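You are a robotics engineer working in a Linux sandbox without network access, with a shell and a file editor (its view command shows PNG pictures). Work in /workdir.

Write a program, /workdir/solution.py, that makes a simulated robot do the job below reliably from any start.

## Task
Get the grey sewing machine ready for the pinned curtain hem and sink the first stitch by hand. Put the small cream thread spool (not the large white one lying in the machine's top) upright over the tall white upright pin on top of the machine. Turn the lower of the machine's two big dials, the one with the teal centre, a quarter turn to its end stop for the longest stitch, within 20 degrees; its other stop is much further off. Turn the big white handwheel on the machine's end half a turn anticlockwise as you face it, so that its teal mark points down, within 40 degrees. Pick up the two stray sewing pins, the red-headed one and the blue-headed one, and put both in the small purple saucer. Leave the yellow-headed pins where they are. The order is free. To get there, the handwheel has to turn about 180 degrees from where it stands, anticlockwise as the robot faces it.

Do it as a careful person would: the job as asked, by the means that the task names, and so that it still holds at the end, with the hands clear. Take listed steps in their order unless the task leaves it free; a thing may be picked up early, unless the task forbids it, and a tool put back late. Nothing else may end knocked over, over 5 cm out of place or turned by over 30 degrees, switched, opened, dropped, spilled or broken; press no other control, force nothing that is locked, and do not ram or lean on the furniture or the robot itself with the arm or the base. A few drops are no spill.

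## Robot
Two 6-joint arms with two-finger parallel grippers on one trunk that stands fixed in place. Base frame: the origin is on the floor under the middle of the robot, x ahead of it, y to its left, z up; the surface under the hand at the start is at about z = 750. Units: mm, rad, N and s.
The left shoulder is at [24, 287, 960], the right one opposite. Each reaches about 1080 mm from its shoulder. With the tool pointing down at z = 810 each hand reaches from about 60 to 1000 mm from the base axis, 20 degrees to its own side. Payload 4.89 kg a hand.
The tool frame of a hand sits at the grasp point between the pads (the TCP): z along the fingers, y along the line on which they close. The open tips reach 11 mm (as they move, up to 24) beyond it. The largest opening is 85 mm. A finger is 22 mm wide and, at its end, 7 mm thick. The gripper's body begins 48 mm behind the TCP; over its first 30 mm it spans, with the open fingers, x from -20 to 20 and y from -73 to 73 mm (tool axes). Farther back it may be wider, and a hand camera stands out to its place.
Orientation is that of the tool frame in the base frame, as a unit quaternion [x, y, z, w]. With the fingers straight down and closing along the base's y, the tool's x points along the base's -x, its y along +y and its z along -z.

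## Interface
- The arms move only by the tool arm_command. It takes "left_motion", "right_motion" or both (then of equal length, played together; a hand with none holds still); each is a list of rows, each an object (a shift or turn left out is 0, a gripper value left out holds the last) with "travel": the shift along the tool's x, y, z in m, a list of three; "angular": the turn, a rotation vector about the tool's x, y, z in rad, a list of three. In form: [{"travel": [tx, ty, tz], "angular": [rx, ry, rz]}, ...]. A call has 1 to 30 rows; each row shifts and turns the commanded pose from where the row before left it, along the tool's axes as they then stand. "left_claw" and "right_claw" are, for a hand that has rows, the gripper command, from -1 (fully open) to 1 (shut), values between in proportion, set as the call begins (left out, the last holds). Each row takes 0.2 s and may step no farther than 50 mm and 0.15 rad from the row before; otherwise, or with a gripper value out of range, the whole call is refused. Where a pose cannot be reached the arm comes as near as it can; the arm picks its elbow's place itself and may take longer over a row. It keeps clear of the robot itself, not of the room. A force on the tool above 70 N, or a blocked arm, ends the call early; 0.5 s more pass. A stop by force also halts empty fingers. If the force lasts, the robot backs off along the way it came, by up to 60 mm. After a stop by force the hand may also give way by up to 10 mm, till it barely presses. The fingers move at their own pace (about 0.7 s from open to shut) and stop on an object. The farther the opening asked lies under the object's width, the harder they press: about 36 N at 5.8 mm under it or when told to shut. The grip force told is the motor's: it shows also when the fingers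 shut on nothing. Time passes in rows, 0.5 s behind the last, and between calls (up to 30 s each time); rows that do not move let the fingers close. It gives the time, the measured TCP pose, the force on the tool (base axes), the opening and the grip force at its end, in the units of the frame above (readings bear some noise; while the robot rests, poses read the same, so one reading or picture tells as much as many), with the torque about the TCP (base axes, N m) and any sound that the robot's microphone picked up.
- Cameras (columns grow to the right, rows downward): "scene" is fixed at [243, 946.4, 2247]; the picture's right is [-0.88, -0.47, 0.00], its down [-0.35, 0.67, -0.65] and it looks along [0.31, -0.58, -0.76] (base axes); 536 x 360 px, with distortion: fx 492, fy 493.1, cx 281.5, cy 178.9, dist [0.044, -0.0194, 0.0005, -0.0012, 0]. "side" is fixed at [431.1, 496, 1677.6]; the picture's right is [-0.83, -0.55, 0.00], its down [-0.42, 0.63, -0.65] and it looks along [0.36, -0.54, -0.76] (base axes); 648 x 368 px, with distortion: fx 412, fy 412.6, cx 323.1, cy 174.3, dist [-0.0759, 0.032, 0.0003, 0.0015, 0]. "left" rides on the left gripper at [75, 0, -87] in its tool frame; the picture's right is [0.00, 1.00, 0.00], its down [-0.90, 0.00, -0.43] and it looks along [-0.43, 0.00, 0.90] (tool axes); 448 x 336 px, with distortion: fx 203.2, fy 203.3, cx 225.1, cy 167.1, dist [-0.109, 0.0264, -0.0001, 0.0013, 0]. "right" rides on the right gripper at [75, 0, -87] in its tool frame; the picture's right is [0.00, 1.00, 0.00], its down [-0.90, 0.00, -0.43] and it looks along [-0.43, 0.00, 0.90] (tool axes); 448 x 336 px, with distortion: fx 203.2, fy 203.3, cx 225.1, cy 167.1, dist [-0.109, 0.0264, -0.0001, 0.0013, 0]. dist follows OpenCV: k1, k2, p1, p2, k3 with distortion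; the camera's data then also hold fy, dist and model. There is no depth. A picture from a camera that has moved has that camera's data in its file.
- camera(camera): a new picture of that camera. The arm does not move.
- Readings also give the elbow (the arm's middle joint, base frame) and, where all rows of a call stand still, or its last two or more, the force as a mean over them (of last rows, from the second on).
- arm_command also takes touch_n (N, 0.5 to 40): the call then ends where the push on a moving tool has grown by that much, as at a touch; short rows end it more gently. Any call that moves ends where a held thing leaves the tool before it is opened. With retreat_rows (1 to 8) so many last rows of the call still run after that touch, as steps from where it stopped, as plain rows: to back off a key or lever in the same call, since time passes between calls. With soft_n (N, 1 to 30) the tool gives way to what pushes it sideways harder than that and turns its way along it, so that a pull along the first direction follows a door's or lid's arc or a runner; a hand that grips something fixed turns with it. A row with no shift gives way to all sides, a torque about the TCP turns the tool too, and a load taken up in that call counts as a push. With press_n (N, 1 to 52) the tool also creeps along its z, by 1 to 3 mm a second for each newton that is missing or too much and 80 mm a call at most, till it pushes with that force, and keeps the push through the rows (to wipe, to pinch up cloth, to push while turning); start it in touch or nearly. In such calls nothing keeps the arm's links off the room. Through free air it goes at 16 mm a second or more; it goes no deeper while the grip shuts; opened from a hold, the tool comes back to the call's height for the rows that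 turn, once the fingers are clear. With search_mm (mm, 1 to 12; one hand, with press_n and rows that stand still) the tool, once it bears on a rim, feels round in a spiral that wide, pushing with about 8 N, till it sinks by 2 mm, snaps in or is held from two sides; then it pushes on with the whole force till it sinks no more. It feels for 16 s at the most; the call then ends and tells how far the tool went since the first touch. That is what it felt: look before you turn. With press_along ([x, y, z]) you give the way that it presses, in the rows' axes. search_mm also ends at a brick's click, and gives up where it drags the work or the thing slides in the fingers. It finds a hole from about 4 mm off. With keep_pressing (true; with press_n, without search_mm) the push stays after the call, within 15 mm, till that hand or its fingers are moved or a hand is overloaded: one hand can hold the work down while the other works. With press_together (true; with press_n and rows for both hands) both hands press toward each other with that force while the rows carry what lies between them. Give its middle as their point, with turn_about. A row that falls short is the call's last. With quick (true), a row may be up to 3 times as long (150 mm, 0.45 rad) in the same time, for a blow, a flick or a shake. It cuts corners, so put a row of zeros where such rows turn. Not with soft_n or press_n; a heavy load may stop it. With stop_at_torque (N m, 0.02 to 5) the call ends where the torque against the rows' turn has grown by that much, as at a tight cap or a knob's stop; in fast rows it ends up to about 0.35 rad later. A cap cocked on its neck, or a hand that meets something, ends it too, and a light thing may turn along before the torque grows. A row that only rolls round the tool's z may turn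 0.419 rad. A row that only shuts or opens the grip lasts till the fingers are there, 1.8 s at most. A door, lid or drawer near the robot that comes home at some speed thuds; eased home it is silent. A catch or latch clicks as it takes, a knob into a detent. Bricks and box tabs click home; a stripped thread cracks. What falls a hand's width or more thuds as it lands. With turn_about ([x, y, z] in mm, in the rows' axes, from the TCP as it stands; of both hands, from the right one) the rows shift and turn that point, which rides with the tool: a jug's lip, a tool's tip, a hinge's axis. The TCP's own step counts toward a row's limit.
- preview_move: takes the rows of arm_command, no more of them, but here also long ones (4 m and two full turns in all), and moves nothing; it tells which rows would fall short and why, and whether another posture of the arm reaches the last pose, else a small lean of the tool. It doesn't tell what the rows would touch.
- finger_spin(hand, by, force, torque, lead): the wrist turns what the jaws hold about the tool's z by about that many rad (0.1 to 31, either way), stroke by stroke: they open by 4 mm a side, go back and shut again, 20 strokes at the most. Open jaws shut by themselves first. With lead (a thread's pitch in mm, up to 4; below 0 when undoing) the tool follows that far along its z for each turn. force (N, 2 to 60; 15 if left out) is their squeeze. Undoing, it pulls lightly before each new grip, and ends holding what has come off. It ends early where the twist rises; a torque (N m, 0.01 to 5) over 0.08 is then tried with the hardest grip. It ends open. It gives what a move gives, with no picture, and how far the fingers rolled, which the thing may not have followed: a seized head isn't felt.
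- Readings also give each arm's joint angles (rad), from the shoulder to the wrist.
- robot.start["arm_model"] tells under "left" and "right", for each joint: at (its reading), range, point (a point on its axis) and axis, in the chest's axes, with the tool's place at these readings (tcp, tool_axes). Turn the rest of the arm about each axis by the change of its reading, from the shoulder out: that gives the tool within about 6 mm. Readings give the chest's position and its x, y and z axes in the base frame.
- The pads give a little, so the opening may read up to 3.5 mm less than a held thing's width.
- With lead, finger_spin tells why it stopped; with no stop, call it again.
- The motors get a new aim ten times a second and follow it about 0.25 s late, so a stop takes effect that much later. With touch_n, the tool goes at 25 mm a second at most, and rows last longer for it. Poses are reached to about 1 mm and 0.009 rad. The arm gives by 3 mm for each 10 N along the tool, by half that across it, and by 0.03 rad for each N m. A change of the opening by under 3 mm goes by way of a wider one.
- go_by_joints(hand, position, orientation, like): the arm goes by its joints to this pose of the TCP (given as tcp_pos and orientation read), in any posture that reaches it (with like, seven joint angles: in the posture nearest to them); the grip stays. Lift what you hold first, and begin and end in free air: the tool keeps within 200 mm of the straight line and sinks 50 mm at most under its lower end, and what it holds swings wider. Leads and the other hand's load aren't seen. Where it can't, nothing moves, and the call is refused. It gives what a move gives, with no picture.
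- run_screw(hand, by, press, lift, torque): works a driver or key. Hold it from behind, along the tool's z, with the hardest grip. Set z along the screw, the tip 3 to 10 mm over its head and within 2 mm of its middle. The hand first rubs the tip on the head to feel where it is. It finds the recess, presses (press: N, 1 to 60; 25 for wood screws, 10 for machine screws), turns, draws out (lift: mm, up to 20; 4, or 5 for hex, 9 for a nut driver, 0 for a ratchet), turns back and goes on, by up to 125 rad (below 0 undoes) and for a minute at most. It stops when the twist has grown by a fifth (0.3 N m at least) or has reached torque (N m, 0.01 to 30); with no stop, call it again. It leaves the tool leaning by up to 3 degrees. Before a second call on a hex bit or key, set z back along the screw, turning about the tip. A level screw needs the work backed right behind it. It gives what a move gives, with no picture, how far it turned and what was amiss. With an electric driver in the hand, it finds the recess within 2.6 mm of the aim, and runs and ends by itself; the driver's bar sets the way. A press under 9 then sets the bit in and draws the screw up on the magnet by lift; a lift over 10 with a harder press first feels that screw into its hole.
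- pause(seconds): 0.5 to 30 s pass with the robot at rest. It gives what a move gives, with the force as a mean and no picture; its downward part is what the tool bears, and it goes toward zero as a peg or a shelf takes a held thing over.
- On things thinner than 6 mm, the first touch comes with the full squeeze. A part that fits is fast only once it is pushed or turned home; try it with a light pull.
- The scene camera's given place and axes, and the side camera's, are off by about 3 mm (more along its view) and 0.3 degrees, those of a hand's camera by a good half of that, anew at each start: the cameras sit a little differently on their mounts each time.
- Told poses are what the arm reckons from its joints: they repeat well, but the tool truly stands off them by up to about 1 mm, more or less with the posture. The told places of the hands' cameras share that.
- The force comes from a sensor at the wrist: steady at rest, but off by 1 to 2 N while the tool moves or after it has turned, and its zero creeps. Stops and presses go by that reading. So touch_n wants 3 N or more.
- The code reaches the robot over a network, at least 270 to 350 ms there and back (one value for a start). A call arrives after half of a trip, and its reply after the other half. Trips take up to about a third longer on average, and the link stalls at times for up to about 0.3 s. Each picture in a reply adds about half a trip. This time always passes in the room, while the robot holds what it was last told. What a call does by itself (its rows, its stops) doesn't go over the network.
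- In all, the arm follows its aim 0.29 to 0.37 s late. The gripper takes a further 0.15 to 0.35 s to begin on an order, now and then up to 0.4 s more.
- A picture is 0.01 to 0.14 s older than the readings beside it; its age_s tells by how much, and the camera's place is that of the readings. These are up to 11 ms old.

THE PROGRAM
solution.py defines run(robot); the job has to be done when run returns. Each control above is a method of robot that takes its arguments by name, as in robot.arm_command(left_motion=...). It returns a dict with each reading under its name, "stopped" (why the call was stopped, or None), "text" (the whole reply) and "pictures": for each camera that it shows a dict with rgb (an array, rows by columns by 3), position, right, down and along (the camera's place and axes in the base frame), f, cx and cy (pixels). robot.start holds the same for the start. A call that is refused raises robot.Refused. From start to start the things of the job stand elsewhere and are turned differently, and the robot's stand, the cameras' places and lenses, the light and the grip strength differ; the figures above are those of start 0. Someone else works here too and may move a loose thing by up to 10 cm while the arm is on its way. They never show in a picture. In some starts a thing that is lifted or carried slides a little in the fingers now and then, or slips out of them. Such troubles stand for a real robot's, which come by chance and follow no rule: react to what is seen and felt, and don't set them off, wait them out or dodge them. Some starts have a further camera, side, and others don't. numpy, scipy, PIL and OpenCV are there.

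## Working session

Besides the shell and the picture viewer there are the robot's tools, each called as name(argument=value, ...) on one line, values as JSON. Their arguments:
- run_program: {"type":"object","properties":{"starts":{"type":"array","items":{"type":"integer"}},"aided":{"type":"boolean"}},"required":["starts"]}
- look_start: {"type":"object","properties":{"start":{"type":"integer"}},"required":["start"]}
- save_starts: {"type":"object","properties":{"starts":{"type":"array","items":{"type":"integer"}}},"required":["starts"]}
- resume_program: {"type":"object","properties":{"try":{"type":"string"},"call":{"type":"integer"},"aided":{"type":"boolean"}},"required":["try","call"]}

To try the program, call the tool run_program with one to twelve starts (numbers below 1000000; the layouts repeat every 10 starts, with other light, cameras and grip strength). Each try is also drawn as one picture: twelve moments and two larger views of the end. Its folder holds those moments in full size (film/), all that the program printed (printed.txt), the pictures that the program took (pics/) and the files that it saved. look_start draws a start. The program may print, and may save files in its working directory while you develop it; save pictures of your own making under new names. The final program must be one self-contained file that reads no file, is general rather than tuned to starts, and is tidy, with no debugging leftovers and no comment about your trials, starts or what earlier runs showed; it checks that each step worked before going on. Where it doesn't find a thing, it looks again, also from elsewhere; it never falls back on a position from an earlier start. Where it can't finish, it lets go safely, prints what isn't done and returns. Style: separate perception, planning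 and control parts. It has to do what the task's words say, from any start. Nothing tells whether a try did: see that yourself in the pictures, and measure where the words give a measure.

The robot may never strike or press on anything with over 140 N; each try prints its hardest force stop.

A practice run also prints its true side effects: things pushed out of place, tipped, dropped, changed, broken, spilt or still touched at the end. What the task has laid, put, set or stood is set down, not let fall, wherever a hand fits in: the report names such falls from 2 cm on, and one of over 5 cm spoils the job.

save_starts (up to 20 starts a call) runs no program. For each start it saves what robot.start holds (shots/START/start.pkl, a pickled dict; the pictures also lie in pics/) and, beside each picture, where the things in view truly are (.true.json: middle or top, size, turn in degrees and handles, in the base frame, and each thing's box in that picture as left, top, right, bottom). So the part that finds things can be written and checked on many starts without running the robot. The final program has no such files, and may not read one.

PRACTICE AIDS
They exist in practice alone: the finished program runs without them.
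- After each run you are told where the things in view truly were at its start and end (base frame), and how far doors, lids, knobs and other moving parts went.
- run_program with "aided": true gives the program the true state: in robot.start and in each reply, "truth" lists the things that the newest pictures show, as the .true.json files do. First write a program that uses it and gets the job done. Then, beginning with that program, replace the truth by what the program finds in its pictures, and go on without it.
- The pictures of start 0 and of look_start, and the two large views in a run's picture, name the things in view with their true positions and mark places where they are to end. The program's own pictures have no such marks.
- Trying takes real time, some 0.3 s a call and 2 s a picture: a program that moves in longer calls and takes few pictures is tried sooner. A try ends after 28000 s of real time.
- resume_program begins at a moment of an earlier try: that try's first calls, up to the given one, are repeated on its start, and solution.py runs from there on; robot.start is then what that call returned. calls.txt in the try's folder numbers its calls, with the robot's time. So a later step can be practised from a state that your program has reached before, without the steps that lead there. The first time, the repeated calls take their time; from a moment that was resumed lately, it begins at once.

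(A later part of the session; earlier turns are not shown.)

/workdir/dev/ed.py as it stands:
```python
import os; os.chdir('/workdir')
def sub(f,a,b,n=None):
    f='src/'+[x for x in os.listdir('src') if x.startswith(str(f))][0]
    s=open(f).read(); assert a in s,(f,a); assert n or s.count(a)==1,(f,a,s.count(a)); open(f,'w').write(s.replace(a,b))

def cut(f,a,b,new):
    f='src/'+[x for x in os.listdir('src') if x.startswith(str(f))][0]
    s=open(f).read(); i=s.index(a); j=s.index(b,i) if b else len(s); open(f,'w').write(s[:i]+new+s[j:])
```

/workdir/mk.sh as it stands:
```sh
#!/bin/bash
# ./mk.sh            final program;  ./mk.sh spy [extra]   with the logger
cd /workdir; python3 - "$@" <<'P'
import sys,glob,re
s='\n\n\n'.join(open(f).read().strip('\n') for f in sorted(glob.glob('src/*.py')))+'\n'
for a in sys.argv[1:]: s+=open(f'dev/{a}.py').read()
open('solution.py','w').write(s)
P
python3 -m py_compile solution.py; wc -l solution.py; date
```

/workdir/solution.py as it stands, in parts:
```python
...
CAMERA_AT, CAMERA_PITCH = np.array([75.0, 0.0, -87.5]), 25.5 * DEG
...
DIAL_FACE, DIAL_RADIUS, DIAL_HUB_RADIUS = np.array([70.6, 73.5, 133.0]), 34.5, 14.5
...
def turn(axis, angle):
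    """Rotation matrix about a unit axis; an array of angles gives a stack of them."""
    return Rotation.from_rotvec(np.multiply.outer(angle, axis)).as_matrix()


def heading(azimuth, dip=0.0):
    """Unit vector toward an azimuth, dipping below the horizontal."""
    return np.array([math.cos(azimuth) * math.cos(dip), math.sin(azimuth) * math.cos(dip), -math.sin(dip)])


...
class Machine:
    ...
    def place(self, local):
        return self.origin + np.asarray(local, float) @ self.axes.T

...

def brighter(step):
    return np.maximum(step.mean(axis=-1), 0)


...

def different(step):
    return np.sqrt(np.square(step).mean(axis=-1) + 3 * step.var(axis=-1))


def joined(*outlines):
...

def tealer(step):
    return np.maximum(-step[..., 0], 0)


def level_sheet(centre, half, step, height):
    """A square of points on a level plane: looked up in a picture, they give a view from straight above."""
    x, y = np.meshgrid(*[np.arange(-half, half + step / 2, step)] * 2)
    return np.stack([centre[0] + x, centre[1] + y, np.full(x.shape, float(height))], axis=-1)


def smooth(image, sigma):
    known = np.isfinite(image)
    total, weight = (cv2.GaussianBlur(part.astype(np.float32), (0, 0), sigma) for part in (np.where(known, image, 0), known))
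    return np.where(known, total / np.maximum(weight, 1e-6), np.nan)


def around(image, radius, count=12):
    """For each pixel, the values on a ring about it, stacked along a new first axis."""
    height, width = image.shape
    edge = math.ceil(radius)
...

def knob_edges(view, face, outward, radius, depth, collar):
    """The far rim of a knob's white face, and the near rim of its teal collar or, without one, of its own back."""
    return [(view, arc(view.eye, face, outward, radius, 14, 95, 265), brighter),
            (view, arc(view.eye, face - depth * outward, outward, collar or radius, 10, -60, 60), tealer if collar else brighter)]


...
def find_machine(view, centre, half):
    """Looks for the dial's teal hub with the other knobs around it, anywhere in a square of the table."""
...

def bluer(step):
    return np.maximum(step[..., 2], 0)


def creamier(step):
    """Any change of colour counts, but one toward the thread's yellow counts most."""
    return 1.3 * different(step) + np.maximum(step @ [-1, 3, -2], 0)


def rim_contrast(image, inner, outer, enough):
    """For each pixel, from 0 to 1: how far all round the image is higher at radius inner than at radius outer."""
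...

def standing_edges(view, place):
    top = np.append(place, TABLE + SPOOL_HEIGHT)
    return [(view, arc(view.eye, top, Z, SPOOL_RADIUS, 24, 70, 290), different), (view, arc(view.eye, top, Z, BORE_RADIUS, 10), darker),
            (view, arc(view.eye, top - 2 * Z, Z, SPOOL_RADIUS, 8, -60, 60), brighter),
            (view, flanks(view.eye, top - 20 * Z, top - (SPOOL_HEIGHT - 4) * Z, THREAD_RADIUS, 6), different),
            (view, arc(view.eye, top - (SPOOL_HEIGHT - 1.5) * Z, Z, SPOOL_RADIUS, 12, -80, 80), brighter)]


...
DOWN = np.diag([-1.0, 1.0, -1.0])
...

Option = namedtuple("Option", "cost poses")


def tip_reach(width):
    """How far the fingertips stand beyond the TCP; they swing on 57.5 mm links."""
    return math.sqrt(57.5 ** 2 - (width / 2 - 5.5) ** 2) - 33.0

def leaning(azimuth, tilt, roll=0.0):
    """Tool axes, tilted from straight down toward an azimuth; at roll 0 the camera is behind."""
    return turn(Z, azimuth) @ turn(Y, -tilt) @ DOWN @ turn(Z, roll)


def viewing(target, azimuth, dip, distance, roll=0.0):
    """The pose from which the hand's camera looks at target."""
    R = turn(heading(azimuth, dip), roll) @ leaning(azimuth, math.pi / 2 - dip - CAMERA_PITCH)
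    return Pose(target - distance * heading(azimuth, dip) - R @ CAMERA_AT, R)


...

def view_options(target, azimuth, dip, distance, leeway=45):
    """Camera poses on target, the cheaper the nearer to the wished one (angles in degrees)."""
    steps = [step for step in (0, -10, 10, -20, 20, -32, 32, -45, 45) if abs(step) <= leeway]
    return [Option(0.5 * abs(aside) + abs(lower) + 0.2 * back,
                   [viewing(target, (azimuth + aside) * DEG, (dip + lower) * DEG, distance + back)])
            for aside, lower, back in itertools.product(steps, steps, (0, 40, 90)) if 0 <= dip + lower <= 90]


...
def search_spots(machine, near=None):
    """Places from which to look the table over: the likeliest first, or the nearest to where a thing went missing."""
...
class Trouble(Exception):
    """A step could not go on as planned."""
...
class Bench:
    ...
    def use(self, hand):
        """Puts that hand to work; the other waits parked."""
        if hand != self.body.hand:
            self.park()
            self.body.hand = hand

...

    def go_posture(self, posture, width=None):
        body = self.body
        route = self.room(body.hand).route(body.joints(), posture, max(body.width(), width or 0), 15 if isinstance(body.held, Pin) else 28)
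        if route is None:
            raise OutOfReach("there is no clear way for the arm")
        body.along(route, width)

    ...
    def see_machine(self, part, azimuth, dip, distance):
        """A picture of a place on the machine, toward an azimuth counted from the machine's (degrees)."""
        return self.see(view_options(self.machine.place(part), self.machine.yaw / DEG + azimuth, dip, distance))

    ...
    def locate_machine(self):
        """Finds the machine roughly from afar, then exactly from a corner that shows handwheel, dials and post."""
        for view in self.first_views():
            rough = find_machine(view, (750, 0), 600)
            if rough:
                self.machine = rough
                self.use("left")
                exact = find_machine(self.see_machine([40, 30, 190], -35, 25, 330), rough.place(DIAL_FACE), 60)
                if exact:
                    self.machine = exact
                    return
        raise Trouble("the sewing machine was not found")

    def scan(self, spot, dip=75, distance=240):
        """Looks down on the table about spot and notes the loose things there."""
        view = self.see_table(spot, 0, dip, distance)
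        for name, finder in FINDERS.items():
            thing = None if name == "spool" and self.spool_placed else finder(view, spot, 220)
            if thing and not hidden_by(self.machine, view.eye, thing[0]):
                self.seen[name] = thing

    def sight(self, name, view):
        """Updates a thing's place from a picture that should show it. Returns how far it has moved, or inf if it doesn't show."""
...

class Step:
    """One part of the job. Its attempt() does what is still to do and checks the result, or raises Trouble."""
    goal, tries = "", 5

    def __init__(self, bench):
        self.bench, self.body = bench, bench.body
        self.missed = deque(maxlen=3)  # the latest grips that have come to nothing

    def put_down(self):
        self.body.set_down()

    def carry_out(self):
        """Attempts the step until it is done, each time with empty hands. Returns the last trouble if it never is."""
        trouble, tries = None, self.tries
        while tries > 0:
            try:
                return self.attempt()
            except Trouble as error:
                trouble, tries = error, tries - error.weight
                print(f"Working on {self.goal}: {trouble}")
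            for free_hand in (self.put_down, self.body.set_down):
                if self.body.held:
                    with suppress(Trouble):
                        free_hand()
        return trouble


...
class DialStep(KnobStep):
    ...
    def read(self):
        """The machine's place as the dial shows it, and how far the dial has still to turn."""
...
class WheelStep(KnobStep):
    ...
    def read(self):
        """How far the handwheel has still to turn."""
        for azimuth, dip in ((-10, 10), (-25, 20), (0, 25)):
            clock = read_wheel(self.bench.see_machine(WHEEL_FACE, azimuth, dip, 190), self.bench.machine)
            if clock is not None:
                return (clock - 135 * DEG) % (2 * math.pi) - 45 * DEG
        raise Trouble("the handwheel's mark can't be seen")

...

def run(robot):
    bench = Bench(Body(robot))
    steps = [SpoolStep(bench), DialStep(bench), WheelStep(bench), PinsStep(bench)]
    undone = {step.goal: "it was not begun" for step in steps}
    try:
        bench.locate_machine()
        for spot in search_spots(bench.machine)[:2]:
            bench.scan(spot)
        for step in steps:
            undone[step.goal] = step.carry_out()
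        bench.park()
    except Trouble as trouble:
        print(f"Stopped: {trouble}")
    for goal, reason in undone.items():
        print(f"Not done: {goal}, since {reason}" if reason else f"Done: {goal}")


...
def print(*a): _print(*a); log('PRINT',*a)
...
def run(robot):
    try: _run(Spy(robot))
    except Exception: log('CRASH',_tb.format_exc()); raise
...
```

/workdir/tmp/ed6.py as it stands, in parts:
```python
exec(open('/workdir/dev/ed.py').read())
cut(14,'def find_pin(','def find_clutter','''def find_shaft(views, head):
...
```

run_program(starts=[40,41,42,43,44,45,46,47,48,49], aided=true)

```text
start 40: the program ran to its end; ended at 181 s after 71 calls; force stops 0; side effects: none; picture: runs/024_start40/film.png
truly, at the start (base frame, mm): thread spool middle [826.0, 1.0, 778.0], turned 138.0 degrees; upright spool pin top [822.0, -282.0, 1038.0], turned 170.0 degrees; stitch length dial middle [873.0, -191.0, 883.0], turned to 150.0 degrees (shut 0.0, open 240.0); handwheel middle [778.0, -239.0, 976.0], turned to 0.0 degrees (shut 0.0, open 360.0); small saucer middle [727.0, 45.0, 757.0], turned 98.0 degrees
truly, at the end (base frame, mm): thread spool middle [822.0, -283.0, 1066.0], turned -149.0 degrees; upright spool pin top [822.0, -282.0, 1038.0], turned 170.0 degrees; stitch length dial middle [873.0, -191.0, 883.0], turned to 150.0 degrees (shut 0.0, open 240.0); handwheel middle [778.0, -239.0, 976.0], turned to -0.0 degrees (shut 0.0, open 360.0); small saucer middle [727.0, 45.0, 757.0], turned 98.0 degrees; monitor middle [585.0, -430.0, 962.0], turned 90.0 degrees; monitor power button middle [415.0, -395.0, 888.0], slid to -0.0 (shut 0.0, open 2.0)
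truly, parts that move: stitch length dial turns from 0 (shut) to 240 (open) degrees: 150 at the start, 150 to 150 on the way, 150 at the end; handwheel turns from 0 (shut) to 360 (open) degrees: 0 at the start, 0 to 0 on the way, -0 at the end; monitor power button slides from 0 (shut) to 2 (open) mm: -0 at the start, -0 to -0 on the way, -0 at the end; winder spindle turns from 0 (shut) to 360 (open) degrees: -0 at the start, -0 to -0 on the way, 0 at the end; stitch dial turns from 0 (shut) to 180 (open) degrees: 0 at the start, 0 to 0 on the way, 0 at the end; stitch width wheel turns from 0 (shut) to 100 (open) degrees: 50 at the start, 50 to 50 on the way, 50 at the end; needle position wheel turns from 0 (shut) to 100 (open) degrees: 50 at the start, 50 to 50 on the way, 50 at the end; speed slider slides from 0 (shut) to 44 (open) mm: 22 at the start, 22 to 22 on the way, 22 at the end
Working on the spool on its pin: dropped on purpose
Done: the spool on its pin
Not done: the stitch length dial at its stop, since skipped in practice
Not done: the handwheel's mark pointing down, since skipped in practice
Not done: both stray pins in the saucer, since skipped in practice

start 41: the program ran to its end; ended at 229 s after 97 calls; force stops 0; side effects: none; picture: runs/024_start41/film.png
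truly, at the start (base frame, mm): thread spool middle [681.0, 14.0, 778.0], turned 91.0 degrees; upright spool pin top [722.0, -382.0, 1038.0], turned 170.0 degrees; stitch length dial middle [773.0, -291.0, 883.0], turned to 150.0 degrees (shut 0.0, open 240.0); handwheel middle [678.0, -339.0, 976.0], turned to 0.0 degrees (shut 0.0, open 360.0); small saucer middle [598.0, 104.0, 757.0], turned 163.0 degrees; monitor middle [485.0, -530.0, 962.0], turned 90.0 degrees; winder spindle middle [728.0, -334.0, 1043.0], turned to -0.0 degrees (shut 0.0, open 360.0); stitch width wheel middle [771.0, -336.0, 1022.0], turned to 50.0 degrees (shut 0.0, open 100.0); stitch dial middle [765.0, -290.0, 978.0], turned to 0.0 degrees (shut 0.0, open 180.0); monitor power button middle [315.0, -495.0, 888.0], slid to -0.0 (shut 0.0, open 2.0); large thread spool middle [812.0, -402.0, 1037.0], turned -100.0 degrees
truly, at the end (base frame, mm): thread spool middle [722.0, -383.0, 1066.0], turned 26.0 degrees; upright spool pin top [722.0, -382.0, 1038.0], turned 170.0 degrees; stitch length dial middle [773.0, -291.0, 883.0], turned to 150.0 degrees (shut 0.0, open 240.0); handwheel middle [678.0, -339.0, 976.0], turned to -0.0 degrees (shut 0.0, open 360.0); loose pin middle [722.0, 164.0, 751.0], turned -160.0 degrees; small saucer middle [598.0, 104.0, 757.0], turned 163.0 degrees; monitor middle [485.0, -530.0, 962.0], turned 90.0 degrees
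truly, parts that move: stitch length dial turns from 0 (shut) to 240 (open) degrees: 150 at the start, 150 to 150 on the way, 150 at the end; handwheel turns from 0 (shut) to 360 (open) degrees: 0 at the start, 0 to 0 on the way, -0 at the end; winder spindle turns from 0 (shut) to 360 (open) degrees: -0 at the start, -0 to -0 on the way, 0 at the end; stitch width wheel turns from 0 (shut) to 100 (open) degrees: 50 at the start, 50 to 50 on the way, 50 at the end; stitch dial turns from 0 (shut) to 180 (open) degrees: 0 at the start, 0 to 0 on the way, 0 at the end; monitor power button slides from 0 (shut) to 2 (open) mm: -0 at the start, -0 to -0 on the way, -0 at the end; thread tension wheel turns from 0 (shut) to 100 (open) degrees: 50 at the start, 50 to 50 on the way, 50 at the end; reverse lever slides from 0 (shut) to 13 (open) mm: -0 at the start, -0 to -0 on the way, -0 at the end
Working on the spool on its pin: dropped on purpose
Working on the spool on its pin: it slipped from the fingers
Done: the spool on its pin
Not done: the stitch length dial at its stop, since skipped in practice
Not done: the handwheel's mark pointing down, since skipped in practice
Not done: both stray pins in the saucer, since skipped in practice

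start 42: the program ran to its end; ended at 123 s after 53 calls; force stops 0; side effects: none; picture: runs/024_start42/film.png
truly, at the start (base frame, mm): thread spool middle [851.0, 134.0, 778.0], turned -130.0 degrees; upright spool pin top [772.0, -332.0, 1038.0], turned 170.0 degrees; stitch length dial middle [823.0, -241.0, 883.0], turned to 150.0 degrees (shut 0.0, open 240.0); handwheel middle [728.0, -289.0, 976.0], turned to 0.0 degrees (shut 0.0, open 360.0); small saucer middle [942.0, 225.0, 757.0], turned 69.0 degrees
truly, at the end (base frame, mm): thread spool middle [772.0, -332.0, 1066.0], turned -108.0 degrees; upright spool pin top [772.0, -332.0, 1038.0], turned 170.0 degrees; stitch length dial middle [823.0, -241.0, 883.0], turned to 150.0 degrees (shut 0.0, open 240.0); handwheel middle [728.0, -289.0, 976.0], turned to -0.0 degrees (shut 0.0, open 360.0); loose pin middle [832.0, 225.0, 751.0], turned 148.0 degrees; small saucer middle [942.0, 225.0, 757.0], turned 69.0 degrees; loose pin middle [714.0, 146.0, 751.0], turned -177.0 degrees; monitor middle [535.0, -480.0, 962.0], turned 90.0 degrees
truly, parts that move: stitch length dial turns from 0 (shut) to 240 (open) degrees: 150 at the start, 150 to 150 on the way, 150 at the end; handwheel turns from 0 (shut) to 360 (open) degrees: 0 at the start, 0 to 0 on the way, -0 at the end; stitch dial turns from 0 (shut) to 180 (open) degrees: 0 at the start, 0 to 0 on the way, 0 at the end; stitch width wheel turns from 0 (shut) to 100 (open) degrees: 50 at the start, 50 to 50 on the way, 50 at the end; needle position wheel turns from 0 (shut) to 100 (open) degrees: 50 at the start, 50 to 50 on the way, 50 at the end; thread tension wheel turns from 0 (shut) to 100 (open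) degrees: 50 at the start, 50 to 50 on the way, 50 at the end; reverse lever slides from 0 (shut) to 13 (open) mm: -0 at the start, -0 to -0 on the way, -0 at the end; winder spindle turns from 0 (shut) to 360 (open) degrees: -0 at the start, -0 to -0 on the way, -0 at the end
Working on the spool on its pin: dropped on purpose
Done: the spool on its pin
Not done: the stitch length dial at its stop, since skipped in practice
Not done: the handwheel's mark pointing down, since skipped in practice
Not done: both stray pins in the saucer, since skipped in practice

start 43: the program ran to its end; ended at 168 s after 71 calls; force stops 0; side effects: none; picture: runs/024_start43/film.png
truly, at the start (base frame, mm): thread spool middle [850.0, -10.0, 778.0], turned -89.0 degrees; upright spool pin top [822.0, -282.0, 1038.0], turned 170.0 degrees; stitch length dial middle [873.0, -191.0, 883.0], turned to 150.0 degrees (shut 0.0, open 240.0); handwheel middle [778.0, -239.0, 976.0], turned to 0.0 degrees (shut 0.0, open 360.0); small saucer middle [771.0, 67.0, 757.0], turned -150.0 degrees
truly, at the end (base frame, mm): thread spool middle [822.0, -282.0, 1066.0], turned 130.0 degrees; upright spool pin top [822.0, -282.0, 1038.0], turned 170.0 degrees; stitch length dial middle [873.0, -191.0, 883.0], turned to 150.0 degrees (shut 0.0, open 240.0); handwheel middle [778.0, -239.0, 976.0], turned to -0.0 degrees (shut 0.0, open 360.0); small saucer middle [771.0, 67.0, 757.0], turned -150.0 degrees; monitor middle [585.0, -430.0, 962.0], turned 90.0 degrees
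truly, parts that move: stitch length dial turns from 0 (shut) to 240 (open) degrees: 150 at the start, 150 to 150 on the way, 150 at the end; handwheel turns from 0 (shut) to 360 (open) degrees: 0 at the start, 0 to 0 on the way, -0 at the end; stitch dial turns from 0 (shut) to 180 (open) degrees: 0 at the start, 0 to 0 on the way, 0 at the end; stitch width wheel turns from 0 (shut) to 100 (open) degrees: 50 at the start, 50 to 50 on the way, 50 at the end; needle position wheel turns from 0 (shut) to 100 (open) degrees: 50 at the start, 50 to 50 on the way, 50 at the end; thread tension wheel turns from 0 (shut) to 100 (open) degrees: 50 at the start, 50 to 50 on the way, 50 at the end; reverse lever slides from 0 (shut) to 13 (open) mm: -0 at the start, -0 to -0 on the way, -0 at the end; winder spindle turns from 0 (shut) to 360 (open) degrees: -0 at the start, -0 to -0 on the way, 0 at the end
Working on the spool on its pin: dropped on purpose
Working on the spool on its pin: the spool is not seen where it was
Done: the spool on its pin
Not done: the stitch length dial at its stop, since skipped in practice
Not done: the handwheel's mark pointing down, since skipped in practice
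Not done: both stray pins in the saucer, since skipped in practice

start 44: the program ran to its end; ended at 150 s after 62 calls; force stops 0; side effects: none; picture: runs/024_start44/film.png
truly, at the start (base frame, mm): thread spool middle [900.0, 200.0, 778.0], turned 48.0 degrees; upright spool pin top [822.0, -282.0, 1038.0], turned 170.0 degrees; stitch length dial middle [873.0, -191.0, 883.0], turned to 150.0 degrees (shut 0.0, open 240.0); handwheel middle [778.0, -239.0, 976.0], turned to 0.0 degrees (shut 0.0, open 360.0); small saucer middle [742.0, 144.0, 757.0], turned -125.0 degrees
truly, at the end (base frame, mm): thread spool middle [822.0, -283.0, 1066.0], turned -112.0 degrees; upright spool pin top [822.0, -282.0, 1038.0], turned 170.0 degrees; stitch length dial middle [873.0, -191.0, 883.0], turned to 150.0 degrees (shut 0.0, open 240.0); handwheel middle [778.0, -239.0, 976.0], turned to -0.0 degrees (shut 0.0, open 360.0); loose pin middle [872.0, 122.0, 751.0], turned 111.0 degrees; small saucer middle [742.0, 144.0, 757.0], turned -125.0 degrees; loose pin middle [833.0, 227.0, 751.0], turned 83.0 degrees; monitor middle [585.0, -430.0, 962.0], turned 90.0 degrees; monitor power button middle [415.0, -395.0, 888.0], slid to -0.0 (shut 0.0, open 2.0)
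truly, parts that move: stitch length dial turns from 0 (shut) to 240 (open) degrees: 150 at the start, 150 to 150 on the way, 150 at the end; handwheel turns from 0 (shut) to 360 (open) degrees: 0 at the start, 0 to 0 on the way, -0 at the end; monitor power button slides from 0 (shut) to 2 (open) mm: -0 at the start, -0 to -0 on the way, -0 at the end; winder spindle turns from 0 (shut) to 360 (open) degrees: -0 at the start, -0 to -0 on the way, 0 at the end; stitch dial turns from 0 (shut) to 180 (open) degrees: 0 at the start, 0 to 0 on the way, 0 at the end; stitch width wheel turns from 0 (shut) to 100 (open) degrees: 50 at the start, 50 to 50 on the way, 50 at the end; needle position wheel turns from 0 (shut) to 100 (open) degrees: 50 at the start, 50 to 50 on the way, 50 at the end; thread tension wheel turns from 0 (shut) to 100 (open) degrees: 50 at the start, 50 to 50 on the way, 50 at the end
Working on the spool on its pin: the spool is not seen where it was
Working on the spool on its pin: dropped on purpose
Done: the spool on its pin
Not done: the stitch length dial at its stop, since skipped in practice
Not done: the handwheel's mark pointing down, since skipped in practice
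Not done: both stray pins in the saucer, since skipped in practice

start 45: the program ran to its end; ended at 132 s after 57 calls; force stops 0; side effects: none; picture: runs/024_start45/film.png
truly, at the start (base frame, mm): thread spool middle [876.0, 120.0, 778.0], turned 111.0 degrees; upright spool pin top [822.0, -282.0, 1038.0], turned 170.0 degrees; stitch length dial middle [873.0, -191.0, 883.0], turned to 150.0 degrees (shut 0.0, open 240.0); handwheel middle [778.0, -239.0, 976.0], turned to 0.0 degrees (shut 0.0, open 360.0); small saucer middle [704.0, -24.0, 757.0], turned 172.0 degrees; monitor middle [585.0, -430.0, 962.0], turned 90.0 degrees; monitor power button middle [415.0, -395.0, 888.0], slid to -0.0 (shut 0.0, open 2.0); winder spindle middle [828.0, -234.0, 1043.0], turned to -0.0 degrees (shut 0.0, open 360.0)
truly, at the end (base frame, mm): thread spool middle [822.0, -283.0, 1066.0], turned 175.0 degrees; upright spool pin top [822.0, -282.0, 1038.0], turned 170.0 degrees; stitch length dial middle [873.0, -191.0, 883.0], turned to 150.0 degrees (shut 0.0, open 240.0); handwheel middle [778.0, -239.0, 976.0], turned to -0.0 degrees (shut 0.0, open 360.0); loose pin middle [805.0, 264.0, 751.0], turned -9.0 degrees; small saucer middle [704.0, -24.0, 757.0], turned 172.0 degrees; loose pin middle [764.0, 180.0, 751.0], turned -37.0 degrees; monitor middle [585.0, -430.0, 962.0], turned 90.0 degrees; monitor power button middle [415.0, -395.0, 888.0], slid to -0.0 (shut 0.0, open 2.0)
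truly, parts that move: stitch length dial turns from 0 (shut) to 240 (open) degrees: 150 at the start, 150 to 150 on the way, 150 at the end; handwheel turns from 0 (shut) to 360 (open) degrees: 0 at the start, 0 to 0 on the way, -0 at the end; monitor power button slides from 0 (shut) to 2 (open) mm: -0 at the start, -0 to -0 on the way, -0 at the end; winder spindle turns from 0 (shut) to 360 (open) degrees: -0 at the start, -0 to -0 on the way, 0 at the end; stitch dial turns from 0 (shut) to 180 (open) degrees: 0 at the start, 0 to 0 on the way, 0 at the end; stitch width wheel turns from 0 (shut) to 100 (open) degrees: 50 at the start, 50 to 50 on the way, 50 at the end; power switch turns from -14 (shut) to 14 (open) degrees: 14 at the start, 14 to 14 on the way, 14 at the end; needle position wheel turns from 0 (shut) to 100 (open) degrees: 50 at the start, 50 to 50 on the way, 50 at the end
Working on the spool on its pin: dropped on purpose
Done: the spool on its pin
Not done: the stitch length dial at its stop, since skipped in practice
Not done: the handwheel's mark pointing down, since skipped in practice
Not done: both stray pins in the saucer, since skipped in practice

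start 46: the program ran to its end; ended at 143 s after 57 calls; force stops 0; side effects: none; picture: runs/024_start46/film.png
truly, at the start (base frame, mm): thread spool middle [799.0, 120.0, 778.0], turned 153.0 degrees; upright spool pin top [822.0, -282.0, 1038.0], turned 170.0 degrees; stitch length dial middle [873.0, -191.0, 883.0], turned to 150.0 degrees (shut 0.0, open 240.0); handwheel middle [778.0, -239.0, 976.0], turned to 0.0 degrees (shut 0.0, open 360.0); small saucer middle [710.0, -33.0, 757.0], turned 14.0 degrees
truly, at the end (base frame, mm): thread spool middle [821.0, -282.0, 1066.0], turned -17.0 degrees; upright spool pin top [822.0, -282.0, 1038.0], turned 170.0 degrees; stitch length dial middle [873.0, -191.0, 883.0], turned to 150.0 degrees (shut 0.0, open 240.0); handwheel middle [778.0, -239.0, 976.0], turned to 0.0 degrees (shut 0.0, open 360.0); loose pin middle [841.0, 212.0, 751.0], turned -127.0 degrees; small saucer middle [710.0, -33.0, 757.0], turned 14.0 degrees; loose pin middle [757.0, 175.0, 751.0], turned -101.0 degrees; monitor middle [585.0, -430.0, 962.0], turned 90.0 degrees; monitor power button middle [415.0, -395.0, 888.0], slid to -0.0 (shut 0.0, open 2.0)
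truly, parts that move: stitch length dial turns from 0 (shut) to 240 (open) degrees: 150 at the start, 150 to 150 on the way, 150 at the end; handwheel turns from 0 (shut) to 360 (open) degrees: 0 at the start, 0 to 0 on the way, 0 at the end; monitor power button slides from 0 (shut) to 2 (open) mm: -0 at the start, -0 to -0 on the way, -0 at the end; winder spindle turns from 0 (shut) to 360 (open) degrees: -0 at the start, -0 to -0 on the way, -0 at the end; stitch dial turns from 0 (shut) to 180 (open) degrees: 0 at the start, 0 to 0 on the way, 0 at the end; stitch width wheel turns from 0 (shut) to 100 (open) degrees: 50 at the start, 50 to 50 on the way, 50 at the end; needle position wheel turns from 0 (shut) to 100 (open) degrees: 50 at the start, 50 to 50 on the way, 50 at the end; speed slider slides from 0 (shut) to 44 (open) mm: 22 at the start, 22 to 22 on the way, 22 at the end
Working on the spool on its pin: dropped on purpose
Done: the spool on its pin
Not done: the stitch length dial at its stop, since skipped in practice
Not done: the handwheel's mark pointing down, since skipped in practice
Not done: both stray pins in the saucer, since skipped in practice

start 47: the program ran to its end; ended at 142 s after 55 calls; force stops 0; side effects: none; picture: runs/024_start47/film.png
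truly, at the start (base frame, mm): thread spool middle [859.0, 66.0, 778.0], turned -145.0 degrees; upright spool pin top [872.0, -282.0, 1038.0], turned 170.0 degrees; stitch length dial middle [923.0, -191.0, 883.0], turned to 150.0 degrees (shut 0.0, open 240.0); handwheel middle [828.0, -239.0, 976.0], turned to 0.0 degrees (shut 0.0, open 360.0); small saucer middle [948.0, 118.0, 757.0], turned 62.0 degrees; monitor middle [635.0, -430.0, 962.0], turned 90.0 degrees; monitor power button middle [465.0, -395.0, 888.0], slid to -0.0 (shut 0.0, open 2.0)
truly, at the end (base frame, mm): thread spool middle [872.0, -282.0, 1066.0], turned -118.0 degrees; upright spool pin top [872.0, -282.0, 1038.0], turned 170.0 degrees; stitch length dial middle [923.0, -191.0, 883.0], turned to 150.0 degrees (shut 0.0, open 240.0); handwheel middle [828.0, -239.0, 976.0], turned to 0.0 degrees (shut 0.0, open 360.0); small saucer middle [948.0, 118.0, 757.0], turned 62.0 degrees
truly, parts that move: stitch length dial turns from 0 (shut) to 240 (open) degrees: 150 at the start, 150 to 150 on the way, 150 at the end; handwheel turns from 0 (shut) to 360 (open) degrees: 0 at the start, 0 to 0 on the way, 0 at the end; monitor power button slides from 0 (shut) to 2 (open) mm: -0 at the start, -0 to -0 on the way, -0 at the end; winder spindle turns from 0 (shut) to 360 (open) degrees: -0 at the start, -0 to -0 on the way, -0 at the end; stitch dial turns from 0 (shut) to 180 (open) degrees: 0 at the start, 0 to 0 on the way, 0 at the end; stitch width wheel turns from 0 (shut) to 100 (open) degrees: 50 at the start, 50 to 50 on the way, 50 at the end; power switch turns from -14 (shut) to 14 (open) degrees: 14 at the start, 14 to 14 on the way, 14 at the end; needle position wheel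 turns from 0 (shut) to 100 (open) degrees: 50 at the start, 50 to 50 on the way, 50 at the end
Working on the spool on its pin: dropped on purpose
Done: the spool on its pin
Not done: the stitch length dial at its stop, since skipped in practice
Not done: the handwheel's mark pointing down, since skipped in practice
Not done: both stray pins in the saucer, since skipped in practice

start 48: the program ran to its end; ended at 268 s after 102 calls; force stops 0; side effects: none; picture: runs/024_start48/film.png
truly, at the start (base frame, mm): thread spool middle [831.0, -44.0, 778.0], turned -77.0 degrees; upright spool pin top [772.0, -332.0, 1038.0], turned 170.0 degrees; stitch length dial middle [823.0, -241.0, 883.0], turned to 150.0 degrees (shut 0.0, open 240.0); handwheel middle [728.0, -289.0, 976.0], turned to 0.0 degrees (shut 0.0, open 360.0); small saucer middle [745.0, 46.0, 757.0], turned -84.0 degrees; monitor middle [535.0, -480.0, 962.0], turned 90.0 degrees; winder spindle middle [778.0, -284.0, 1043.0], turned to -0.0 degrees (shut 0.0, open 360.0); stitch width wheel middle [821.0, -286.0, 1022.0], turned to 50.0 degrees (shut 0.0, open 100.0); stitch dial middle [815.0, -240.0, 978.0], turned to 0.0 degrees (shut 0.0, open 180.0); monitor power button middle [365.0, -445.0, 888.0], slid to -0.0 (shut 0.0, open 2.0); large thread spool middle [862.0, -352.0, 1037.0], turned -100.0 degrees
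truly, at the end (base frame, mm): thread spool middle [772.0, -332.0, 1066.0], turned 158.0 degrees; upright spool pin top [772.0, -332.0, 1038.0], turned 170.0 degrees; stitch length dial middle [823.0, -241.0, 883.0], turned to 150.0 degrees (shut 0.0, open 240.0); handwheel middle [728.0, -289.0, 976.0], turned to -0.0 degrees (shut 0.0, open 360.0); small saucer middle [745.0, 46.0, 757.0], turned -84.0 degrees; monitor middle [535.0, -480.0, 962.0], turned 90.0 degrees
truly, parts that move: stitch length dial turns from 0 (shut) to 240 (open) degrees: 150 at the start, 150 to 150 on the way, 150 at the end; handwheel turns from 0 (shut) to 360 (open) degrees: 0 at the start, 0 to 0 on the way, -0 at the end; winder spindle turns from 0 (shut) to 360 (open) degrees: -0 at the start, -0 to -0 on the way, -0 at the end; stitch width wheel turns from 0 (shut) to 100 (open) degrees: 50 at the start, 50 to 50 on the way, 50 at the end; stitch dial turns from 0 (shut) to 180 (open) degrees: 0 at the start, 0 to 0 on the way, 0 at the end; monitor power button slides from 0 (shut) to 2 (open) mm: -0 at the start, -0 to -0 on the way, -0 at the end; needle position wheel turns from 0 (shut) to 100 (open) degrees: 50 at the start, 50 to 50 on the way, 50 at the end; thread tension wheel turns from 0 (shut) to 100 (open) degrees: 50 at the start, 50 to 50 on the way, 50 at the end
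Working on the spool on its pin: dropped on purpose
Working on the spool on its pin: the spool is not seen where it was
Working on the spool on its pin: it slipped from the fingers
Done: the spool on its pin
Not done: the stitch length dial at its stop, since skipped in practice
Not done: the handwheel's mark pointing down, since skipped in practice
Not done: both stray pins in the saucer, since skipped in practice

start 49: the program ran to its end; ended at 90 s after 39 calls; force stops 0; side effects: none; picture: runs/024_start49/film.png
truly, at the start (base frame, mm): thread spool middle [716.0, 179.0, 778.0], turned 138.0 degrees; upright spool pin top [822.0, -332.0, 1038.0], turned 170.0 degrees; stitch length dial middle [873.0, -241.0, 883.0], turned to 150.0 degrees (shut 0.0, open 240.0); handwheel middle [778.0, -289.0, 976.0], turned to 0.0 degrees (shut 0.0, open 360.0); small saucer middle [921.0, 132.0, 757.0], turned -158.0 degrees
truly, at the end (base frame, mm): thread spool middle [822.0, -333.0, 1066.0], turned -36.0 degrees; upright spool pin top [822.0, -332.0, 1038.0], turned 170.0 degrees; stitch length dial middle [873.0, -241.0, 883.0], turned to 150.0 degrees (shut 0.0, open 240.0); handwheel middle [778.0, -289.0, 976.0], turned to -0.0 degrees (shut 0.0, open 360.0); loose pin middle [836.0, 92.0, 751.0], turned 111.0 degrees; small saucer middle [921.0, 132.0, 757.0], turned -158.0 degrees; loose pin middle [775.0, 146.0, 751.0], turned 149.0 degrees
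truly, parts that move: stitch length dial turns from 0 (shut) to 240 (open) degrees: 150 at the start, 150 to 150 on the way, 150 at the end; handwheel turns from 0 (shut) to 360 (open) degrees: 0 at the start, 0 to 0 on the way, -0 at the end; winder spindle turns from 0 (shut) to 360 (open) degrees: -0 at the start, -0 to -0 on the way, 0 at the end; stitch dial turns from 0 (shut) to 180 (open) degrees: 0 at the start, 0 to 0 on the way, 0 at the end; stitch width wheel turns from 0 (shut) to 100 (open) degrees: 50 at the start, 50 to 50 on the way, 50 at the end; power switch turns from -14 (shut) to 14 (open) degrees: 14 at the start, 14 to 14 on the way, 14 at the end; needle position wheel turns from 0 (shut) to 100 (open) degrees: 50 at the start, 50 to 50 on the way, 50 at the end; remote button one slides from 0 (shut) to 2 (open) mm: -0 at the start, -0 to -0 on the way, -0 at the end
Working on the spool on its pin: dropped on purpose
Done: the spool on its pin
Not done: the stitch length dial at its stop, since skipped in practice
Not done: the handwheel's mark pointing down, since skipped in practice
Not done: both stray pins in the saucer, since skipped in practice
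```

```bash
cd /workdir; for n in 41 48; do grep -v "None" runs/024_start$n/log.txt | grep -n "slipped" -B9 -A6 | cut -c1-210; echo; done
```

```text
90-# fetch.tell_ends 54 [('spool', [615.0, -54.0, 778.0], -169.0, 0), ('aucer', [598.0, 104.0, 757.0], 163.0, 0)]
91-     right_way_round  [[615.27, -54.1, 778.0], [0.0, 0.0, 1.0]]
92-55 134.7 fetch.take.go R 7 {'claw': -0.65} [578.4, -68.2, 851.9] F [0.5, -0.7, -0.7] T [0.13, 0.0, 0.03] w 70.4 0.0  
93-# fetch.take.last_look 56 [('spool', [615.0, -54.0, 778.0], -169.0, 0), ('aucer', [598.0, 104.0, 757.0], 163.0, 0)]
94-     spool  [[616.3, -53.66, 778.0], [0.0, 0.0, 1.0]]
95-57 139.1 fetch.take.feel R 15 {'touch_n': 6} [612.2, -55.3, 788.8] F [-0.4, -0.3, 0.5] T [0.01, -0.01, 0.02] w 70.4 0.0  
96-58 141.1 fetch.take.grip R 1 {'claw': 1.0} [612.2, -55.3, 789.0] F [-0.3, -0.1, 0.8] T [-0.01, 0.01, 0.0] w 28.4 39.5  
97-59 142.8 fetch.take.line R 4  [600.7, -60.5, 836.1] F [-0.4, 0.2, 0.1] T [-0.04, -0.02, -0.03] w 28.4 40.0  
98-60 146.4 thread_on.hover.go R 20  [721.4, -172.2, 1075.7] F [0.1, -2.4, 0.9] T [0.3, 0.06, 0.13] w 0.0 32.4 STOP 14 (right hand): the held thing left the tool ['heard: thud']
99:PRINT Working on the spool on its pin: it slipped from the fingers
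100-61 148.4 seated.see.go R 5 {'claw': -1.0} [663.6, -313.4, 1132.0] F [-0.3, -5.3, 0.8] T [0.61, 0.01, 0.29] w 85.2 0.0  
101-# seated.see 62 [('spool', [532.0, 16.0, 765.0], -129.0, 90), ('aucer', [598.0, 104.0, 757.0], 163.0, 0)]
102-     spool_on_post  False
103-63 153.2 fetch.seek.scan.see.go R 16 {'claw': -1.0} [709.1, -178.5, 919.7] F [-0.2, -2.4, 1.1] T [0.29, -0.05, -0.07] w 85.2 0.0  
104-# fetch.seek.scan.see 64 [('spool', [532.0, 16.0, 765.0], -129.0, 90), ('aucer', [598.0, 104.0, 757.0], 163.0, 0)]
105-     spool  [[531.84, 16.06, 764.5], [-0.76, 0.65, 0.0]]

93-# fetch.tell_ends 60 [('spool', [619.0, -34.0, 778.0], -96.0, 0), ('aucer', [745.0, 46.0, 757.0], -84.0, 0)]
94-     right_way_round  [[619.26, -34.05, 778.0], [0.0, 0.0, 1.0]]
95-61 176.4 fetch.take.go R 7 {'claw': -0.65} [582.9, -51.2, 850.8] F [0.3, -0.9, 1.6] T [0.15, 0.14, 0.02] w 70.7 0.0  
96-# fetch.take.last_look 62 [('spool', [619.0, -34.0, 778.0], -96.0, 0), ('aucer', [745.0, 46.0, 757.0], -84.0, 0)]
97-     spool  [[619.64, -33.66, 778.0], [0.0, 0.0, 1.0]]
98-63 180.9 fetch.take.feel R 15 {'touch_n': 6} [616.5, -35.4, 790.3] F [-0.3, -0.4, 0.4] T [0.02, -0.01, 0.03] w 70.7 0.0  
99-64 182.7 fetch.take.grip R 1 {'claw': 1.0} [616.4, -35.5, 790.2] F [0.0, -0.1, 0.5] T [-0.01, 0.0, 0.01] w 28.4 37.9  
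100-65 184.4 fetch.take.line R 4  [604.4, -40.9, 836.9] F [0.2, -0.3, -1.6] T [0.09, -0.06, 0.02] w 28.4 38.1  
101-66 188.4 thread_on.hover.go R 20  [755.4, -164.9, 1146.2] F [-1.1, 1.1, -1.8] T [-0.26, -0.27, 0.01] w 0.0 30.4 STOP 16 (right hand): the held thing left the tool ['heard: thud']
102:PRINT Working on the spool on its pin: it slipped from the fingers
103-67 190.1 seated.see.go R 4 {'claw': -1.0} [714.3, -260.1, 1132.0] F [-0.7, 1.8, -2.7] T [-0.46, -0.23, -0.02] w 85.1 0.1  
104-# seated.see 68 [('spool', [714.0, -134.0, 765.0], -54.0, 90), ('aucer', [745.0, 46.0, 757.0], -84.0, 0)]
105-     spool_on_post  False
106-69 195.6 fetch.seek.scan.see.go R 20 {'claw': -1.0} [767.1, -150.9, 880.8] F [-1.5, 1.5, 1.3] T [-0.14, -0.15, 0.11] w 85.1 0.2  
107-# fetch.seek.scan.see 70 [('spool', [714.0, -134.0, 765.0], -54.0, 90), ('aucer', [745.0, 46.0, 757.0], -84.0, 0)]
108-     spool  [[713.93, -133.29, 764.5], [0.81, 0.59, 0.0]]
```

```bash
cd /workdir; ./mk.sh; python3 -m pyflakes solution.py 2>&1 | head; python3 - <<'P'
import ast,re
s=open('/workdir/solution.py').read(); t=ast.parse(s)
names=[]
for n in ast.walk(t):
    if isinstance(n,(ast.FunctionDef,ast.ClassDef)): names.append(n.name)
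    if isinstance(n,ast.Name) and isinstance(n.ctx,ast.Store) and n.id.isupper(): names.append(n.id)
print('unused:',[n for n in set(names) if len(re.findall(r'\b'+n+r'\b',s))<2])
print('no doc:',[n.name for n in ast.walk(t) if isinstance(n,(ast.FunctionDef,ast.ClassDef)) and not ast.get_docstring(n) and n.end_lineno-n.lineno>3])
L=s.split('\n'); print('max len',max(map(len,L)),sum(len(l)>120 for l in L),sum(len(l)>130 for l in L))
for w in ('roll','leeway','fit_machine\(','twist','\.along\(','speed='):
    print(w,[i+1 for i,l in enumerate(L) if re.search(w,l)])
print([l for l in L if re.search(r'\b(start|trial|earlier|run|runs|tuned|debug)\b',l) and ('#' in l or '"""' in l)])
P
```

```text
1686 solution.py
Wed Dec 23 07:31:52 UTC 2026
python3.13: No module named pyflakes
unused: []
no doc: ['standing_edges', 'run', '__init__', 'model', '__init__', '__init__', '__init__', '__init__', 'go_posture', 'attempt', 'attempt', 'attempt', 'attempt', 'free']
max len 140 51 12
roll [373, 666, 667, 668, 671, 673]
leeway [867, 869, 1313, 1319, 1320]
fit_machine\( [333, 342, 344, 359, 1459, 1536]
twist [677, 680]
\.along\( [1225]
speed= [1151, 1155, 1179]
["# Sizes of the things. Places on the machine are (u, v, h): u runs from the handwheel's", '    """For each of SHAFT_WAYS: how clearly a thin line, with the same ground on both sides, runs that way from a pin\'s head."""', '    """The pin with that head, and whether the pictures leave no doubt which way its shaft runs."""', '        """By how much a run of poses keeps more than the needed distance; -inf if the arm can\'t follow it."""', '        """The pictures of the start; after them, new ones with the arms out of the way; after those, ones from a hand."""']<stdin>:10: SyntaxWarning: invalid escape sequence '\('
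<stdin>:10: SyntaxWarning: invalid escape sequence '\.'
```

```bash
cd /workdir; python3 - <<'P'
exec(open('/workdir/dev/ed.py').read())
# unused parameters
sub(20,'''def leaning(azimuth, tilt, roll=0.0):
    """Tool axes, tilted from straight down toward an azimuth; at roll 0 the camera is behind."""
    return turn(Z, azimuth) @ turn(Y, -tilt) @ DOWN @ turn(Z, roll)''','''def leaning(azimuth, tilt):
    """Tool axes, tilted from straight down toward an azimuth, with the camera behind."""
    return turn(Z, azimuth) @ turn(Y, -tilt) @ DOWN''')
sub(20,'''def viewing(target, azimuth, dip, distance, roll=0.0):''','''def viewing(target, azimuth, dip, distance):''')
sub(20,'''    R = turn(heading(azimuth, dip), roll) @ leaning(azimuth, math.pi / 2 - dip - CAMERA_PITCH)''','''    R = leaning(azimuth, math.pi / 2 - dip - CAMERA_PITCH)''')
sub(25,'''def view_options(target, azimuth, dip, distance, leeway=45):''','''# ---- Views, grips and places to set things down ----

def view_options(target, azimuth, dip, distance):''')
sub(25,'''    steps = [step for step in (0, -10, 10, -20, 20, -32, 32, -45, 45) if abs(step) <= leeway]''','''    steps = (0, -10, 10, -20, 20, -32, 32, -45, 45)''')
sub(20,'''Option = namedtuple("Option", "cost poses")

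''','''Option = namedtuple("Option", "cost poses")


# ---- The arms and the room they move in ----
''')
# kinds of edge together
sub(12,'''def tealer(step):
    return np.maximum(-step[..., 0], 0)


''','')
sub(14,'''def bluer(step):
    return np.maximum(step[..., 2], 0)


def creamier(step):
    """Any change of colour counts, but one toward the thread's yellow counts most."""
    return 1.3 * different(step) + np.maximum(step @ [-1, 3, -2], 0)


''','''# ---- The loose things: saucer, spool and pins ----

''')
sub(10,'''def brighter(step):''','''# ---- Kinds of edge: each tells how strongly a colour step from inside to outside is of its kind ----

def brighter(step):''')
sub(10,'''def different(step):
    return np.sqrt(np.square(step).mean(axis=-1) + 3 * step.var(axis=-1))

''','''def tealer(step):
    return np.maximum(-step[..., 0], 0)


def bluer(step):
    return np.maximum(step[..., 2], 0)


def different(step):
    return np.sqrt(np.square(step).mean(axis=-1) + 3 * step.var(axis=-1))


def creamier(step):
    """Any change of colour counts, but one toward the thread's yellow counts most."""
    return 1.3 * different(step) + np.maximum(step @ [-1, 3, -2], 0)


# ---- Outlines, and fitting them to pictures ----
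''')
sub(12,'''def level_sheet(''','''# ---- Searching a level plane ----

def level_sheet(''')
sub(12,'''def knob_edges(''','''# ---- The machine ----

def knob_edges(''')
sub(14,'''def standing_edges(view, place):
''','''def standing_edges(view, place):
    """What shows from above of a spool that stands on the table at x, y."""
''')
sub(40,'''class Step:''','''# ---- The job's steps ----

class Step:''')
sub(30,'''    def go_posture(self, posture, width=None):
''','''    def go_posture(self, posture, width=None):
        """Takes the working arm to a posture by a clear way."""
''')
sub(30,'''                self.machine = rough
                self.use("left")
                exact = find_machine(self.see_machine([40, 30, 190], -35, 25, 330), rough.place(DIAL_FACE), 60)
                if exact:
                    self.machine = exact
                    return
        raise Trouble("the sewing machine was not found")
''','''                self.machine = rough
                self.use("left")
                for azimuth, dip in ((-35, 25), (-50, 32)):
                    with suppress(OutOfReach):
                        exact = find_machine(self.see_machine([40, 30, 190], azimuth, dip, 330), rough.place(DIAL_FACE), 60)
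                        if exact:
                            self.machine = exact
                            return
        raise Trouble("the sewing machine was not found")

    def survey(self):
        """Finds the machine and takes a first look at the table before it."""
        self.locate_machine()
        for spot in search_spots(self.machine)[:2]:
            with suppress(OutOfReach):
                self.scan(spot)
''')
sub(40,'''        bench.locate_machine()
        for spot in search_spots(bench.machine)[:2]:
            bench.scan(spot)
''','''        bench.survey()
''')
sub(40,'''def run(robot):
''','''def run(robot):
    """Does the job step by step and tells what is done and what isn't."""
''')
P
./mk.sh; grep -n "^# " solution.py; awk 'length>130{print FILENAME":"FNR": "length}' src/*.py; cd tmp; OMP_NUM_THREADS=1 python3 -c "
import sys; sys.path.insert(0,'/workdir'); import solution; print(solution.view_options(solution.X,0,60,100)[0].cost)"
```

```text
1712 solution.py
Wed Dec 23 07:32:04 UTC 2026
27:# Sizes of the things. Places on the machine are (u, v, h): u runs from the handwheel's
28:# end toward the needle, v from the handwheel's axis toward the dials, h up from the table.
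107:# ======================================================================================
108:# Perception
109:# ======================================================================================
113:# Points on a thing's outline and, for each, the way out of the thing, square to the line of sight.
166:# ---- Kinds of edge: each tells how strongly a colour step from inside to outside is of its kind ----
193:# ---- Outlines, and fitting them to pictures ----
288:# ---- Searching a level plane ----
318:# ---- The machine ----
402:# ---- The loose things: saucer, spool and pins ----
661:# ======================================================================================
662:# Planning
663:# ======================================================================================
672:# ---- The arms and the room they move in ----
880:# ---- Views, grips and places to set things down ----
1086:# ======================================================================================
1087:# Control
1088:# ======================================================================================
1367:# ---- The job's steps ----
src/10_view.py:47: 137
src/10_view.py:160: 132
src/12_find.py:86: 134
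src/14_things.py:52: 136
src/14_things.py:94: 137
src/14_things.py:150: 138
src/14_things.py:153: 140
src/20_kin.py:102: 131
src/25_plan.py:168: 133
src/30_ctl.py:153: 139
src/40_job.py:83: 138
src/40_job.py:315: 133
0.0
```

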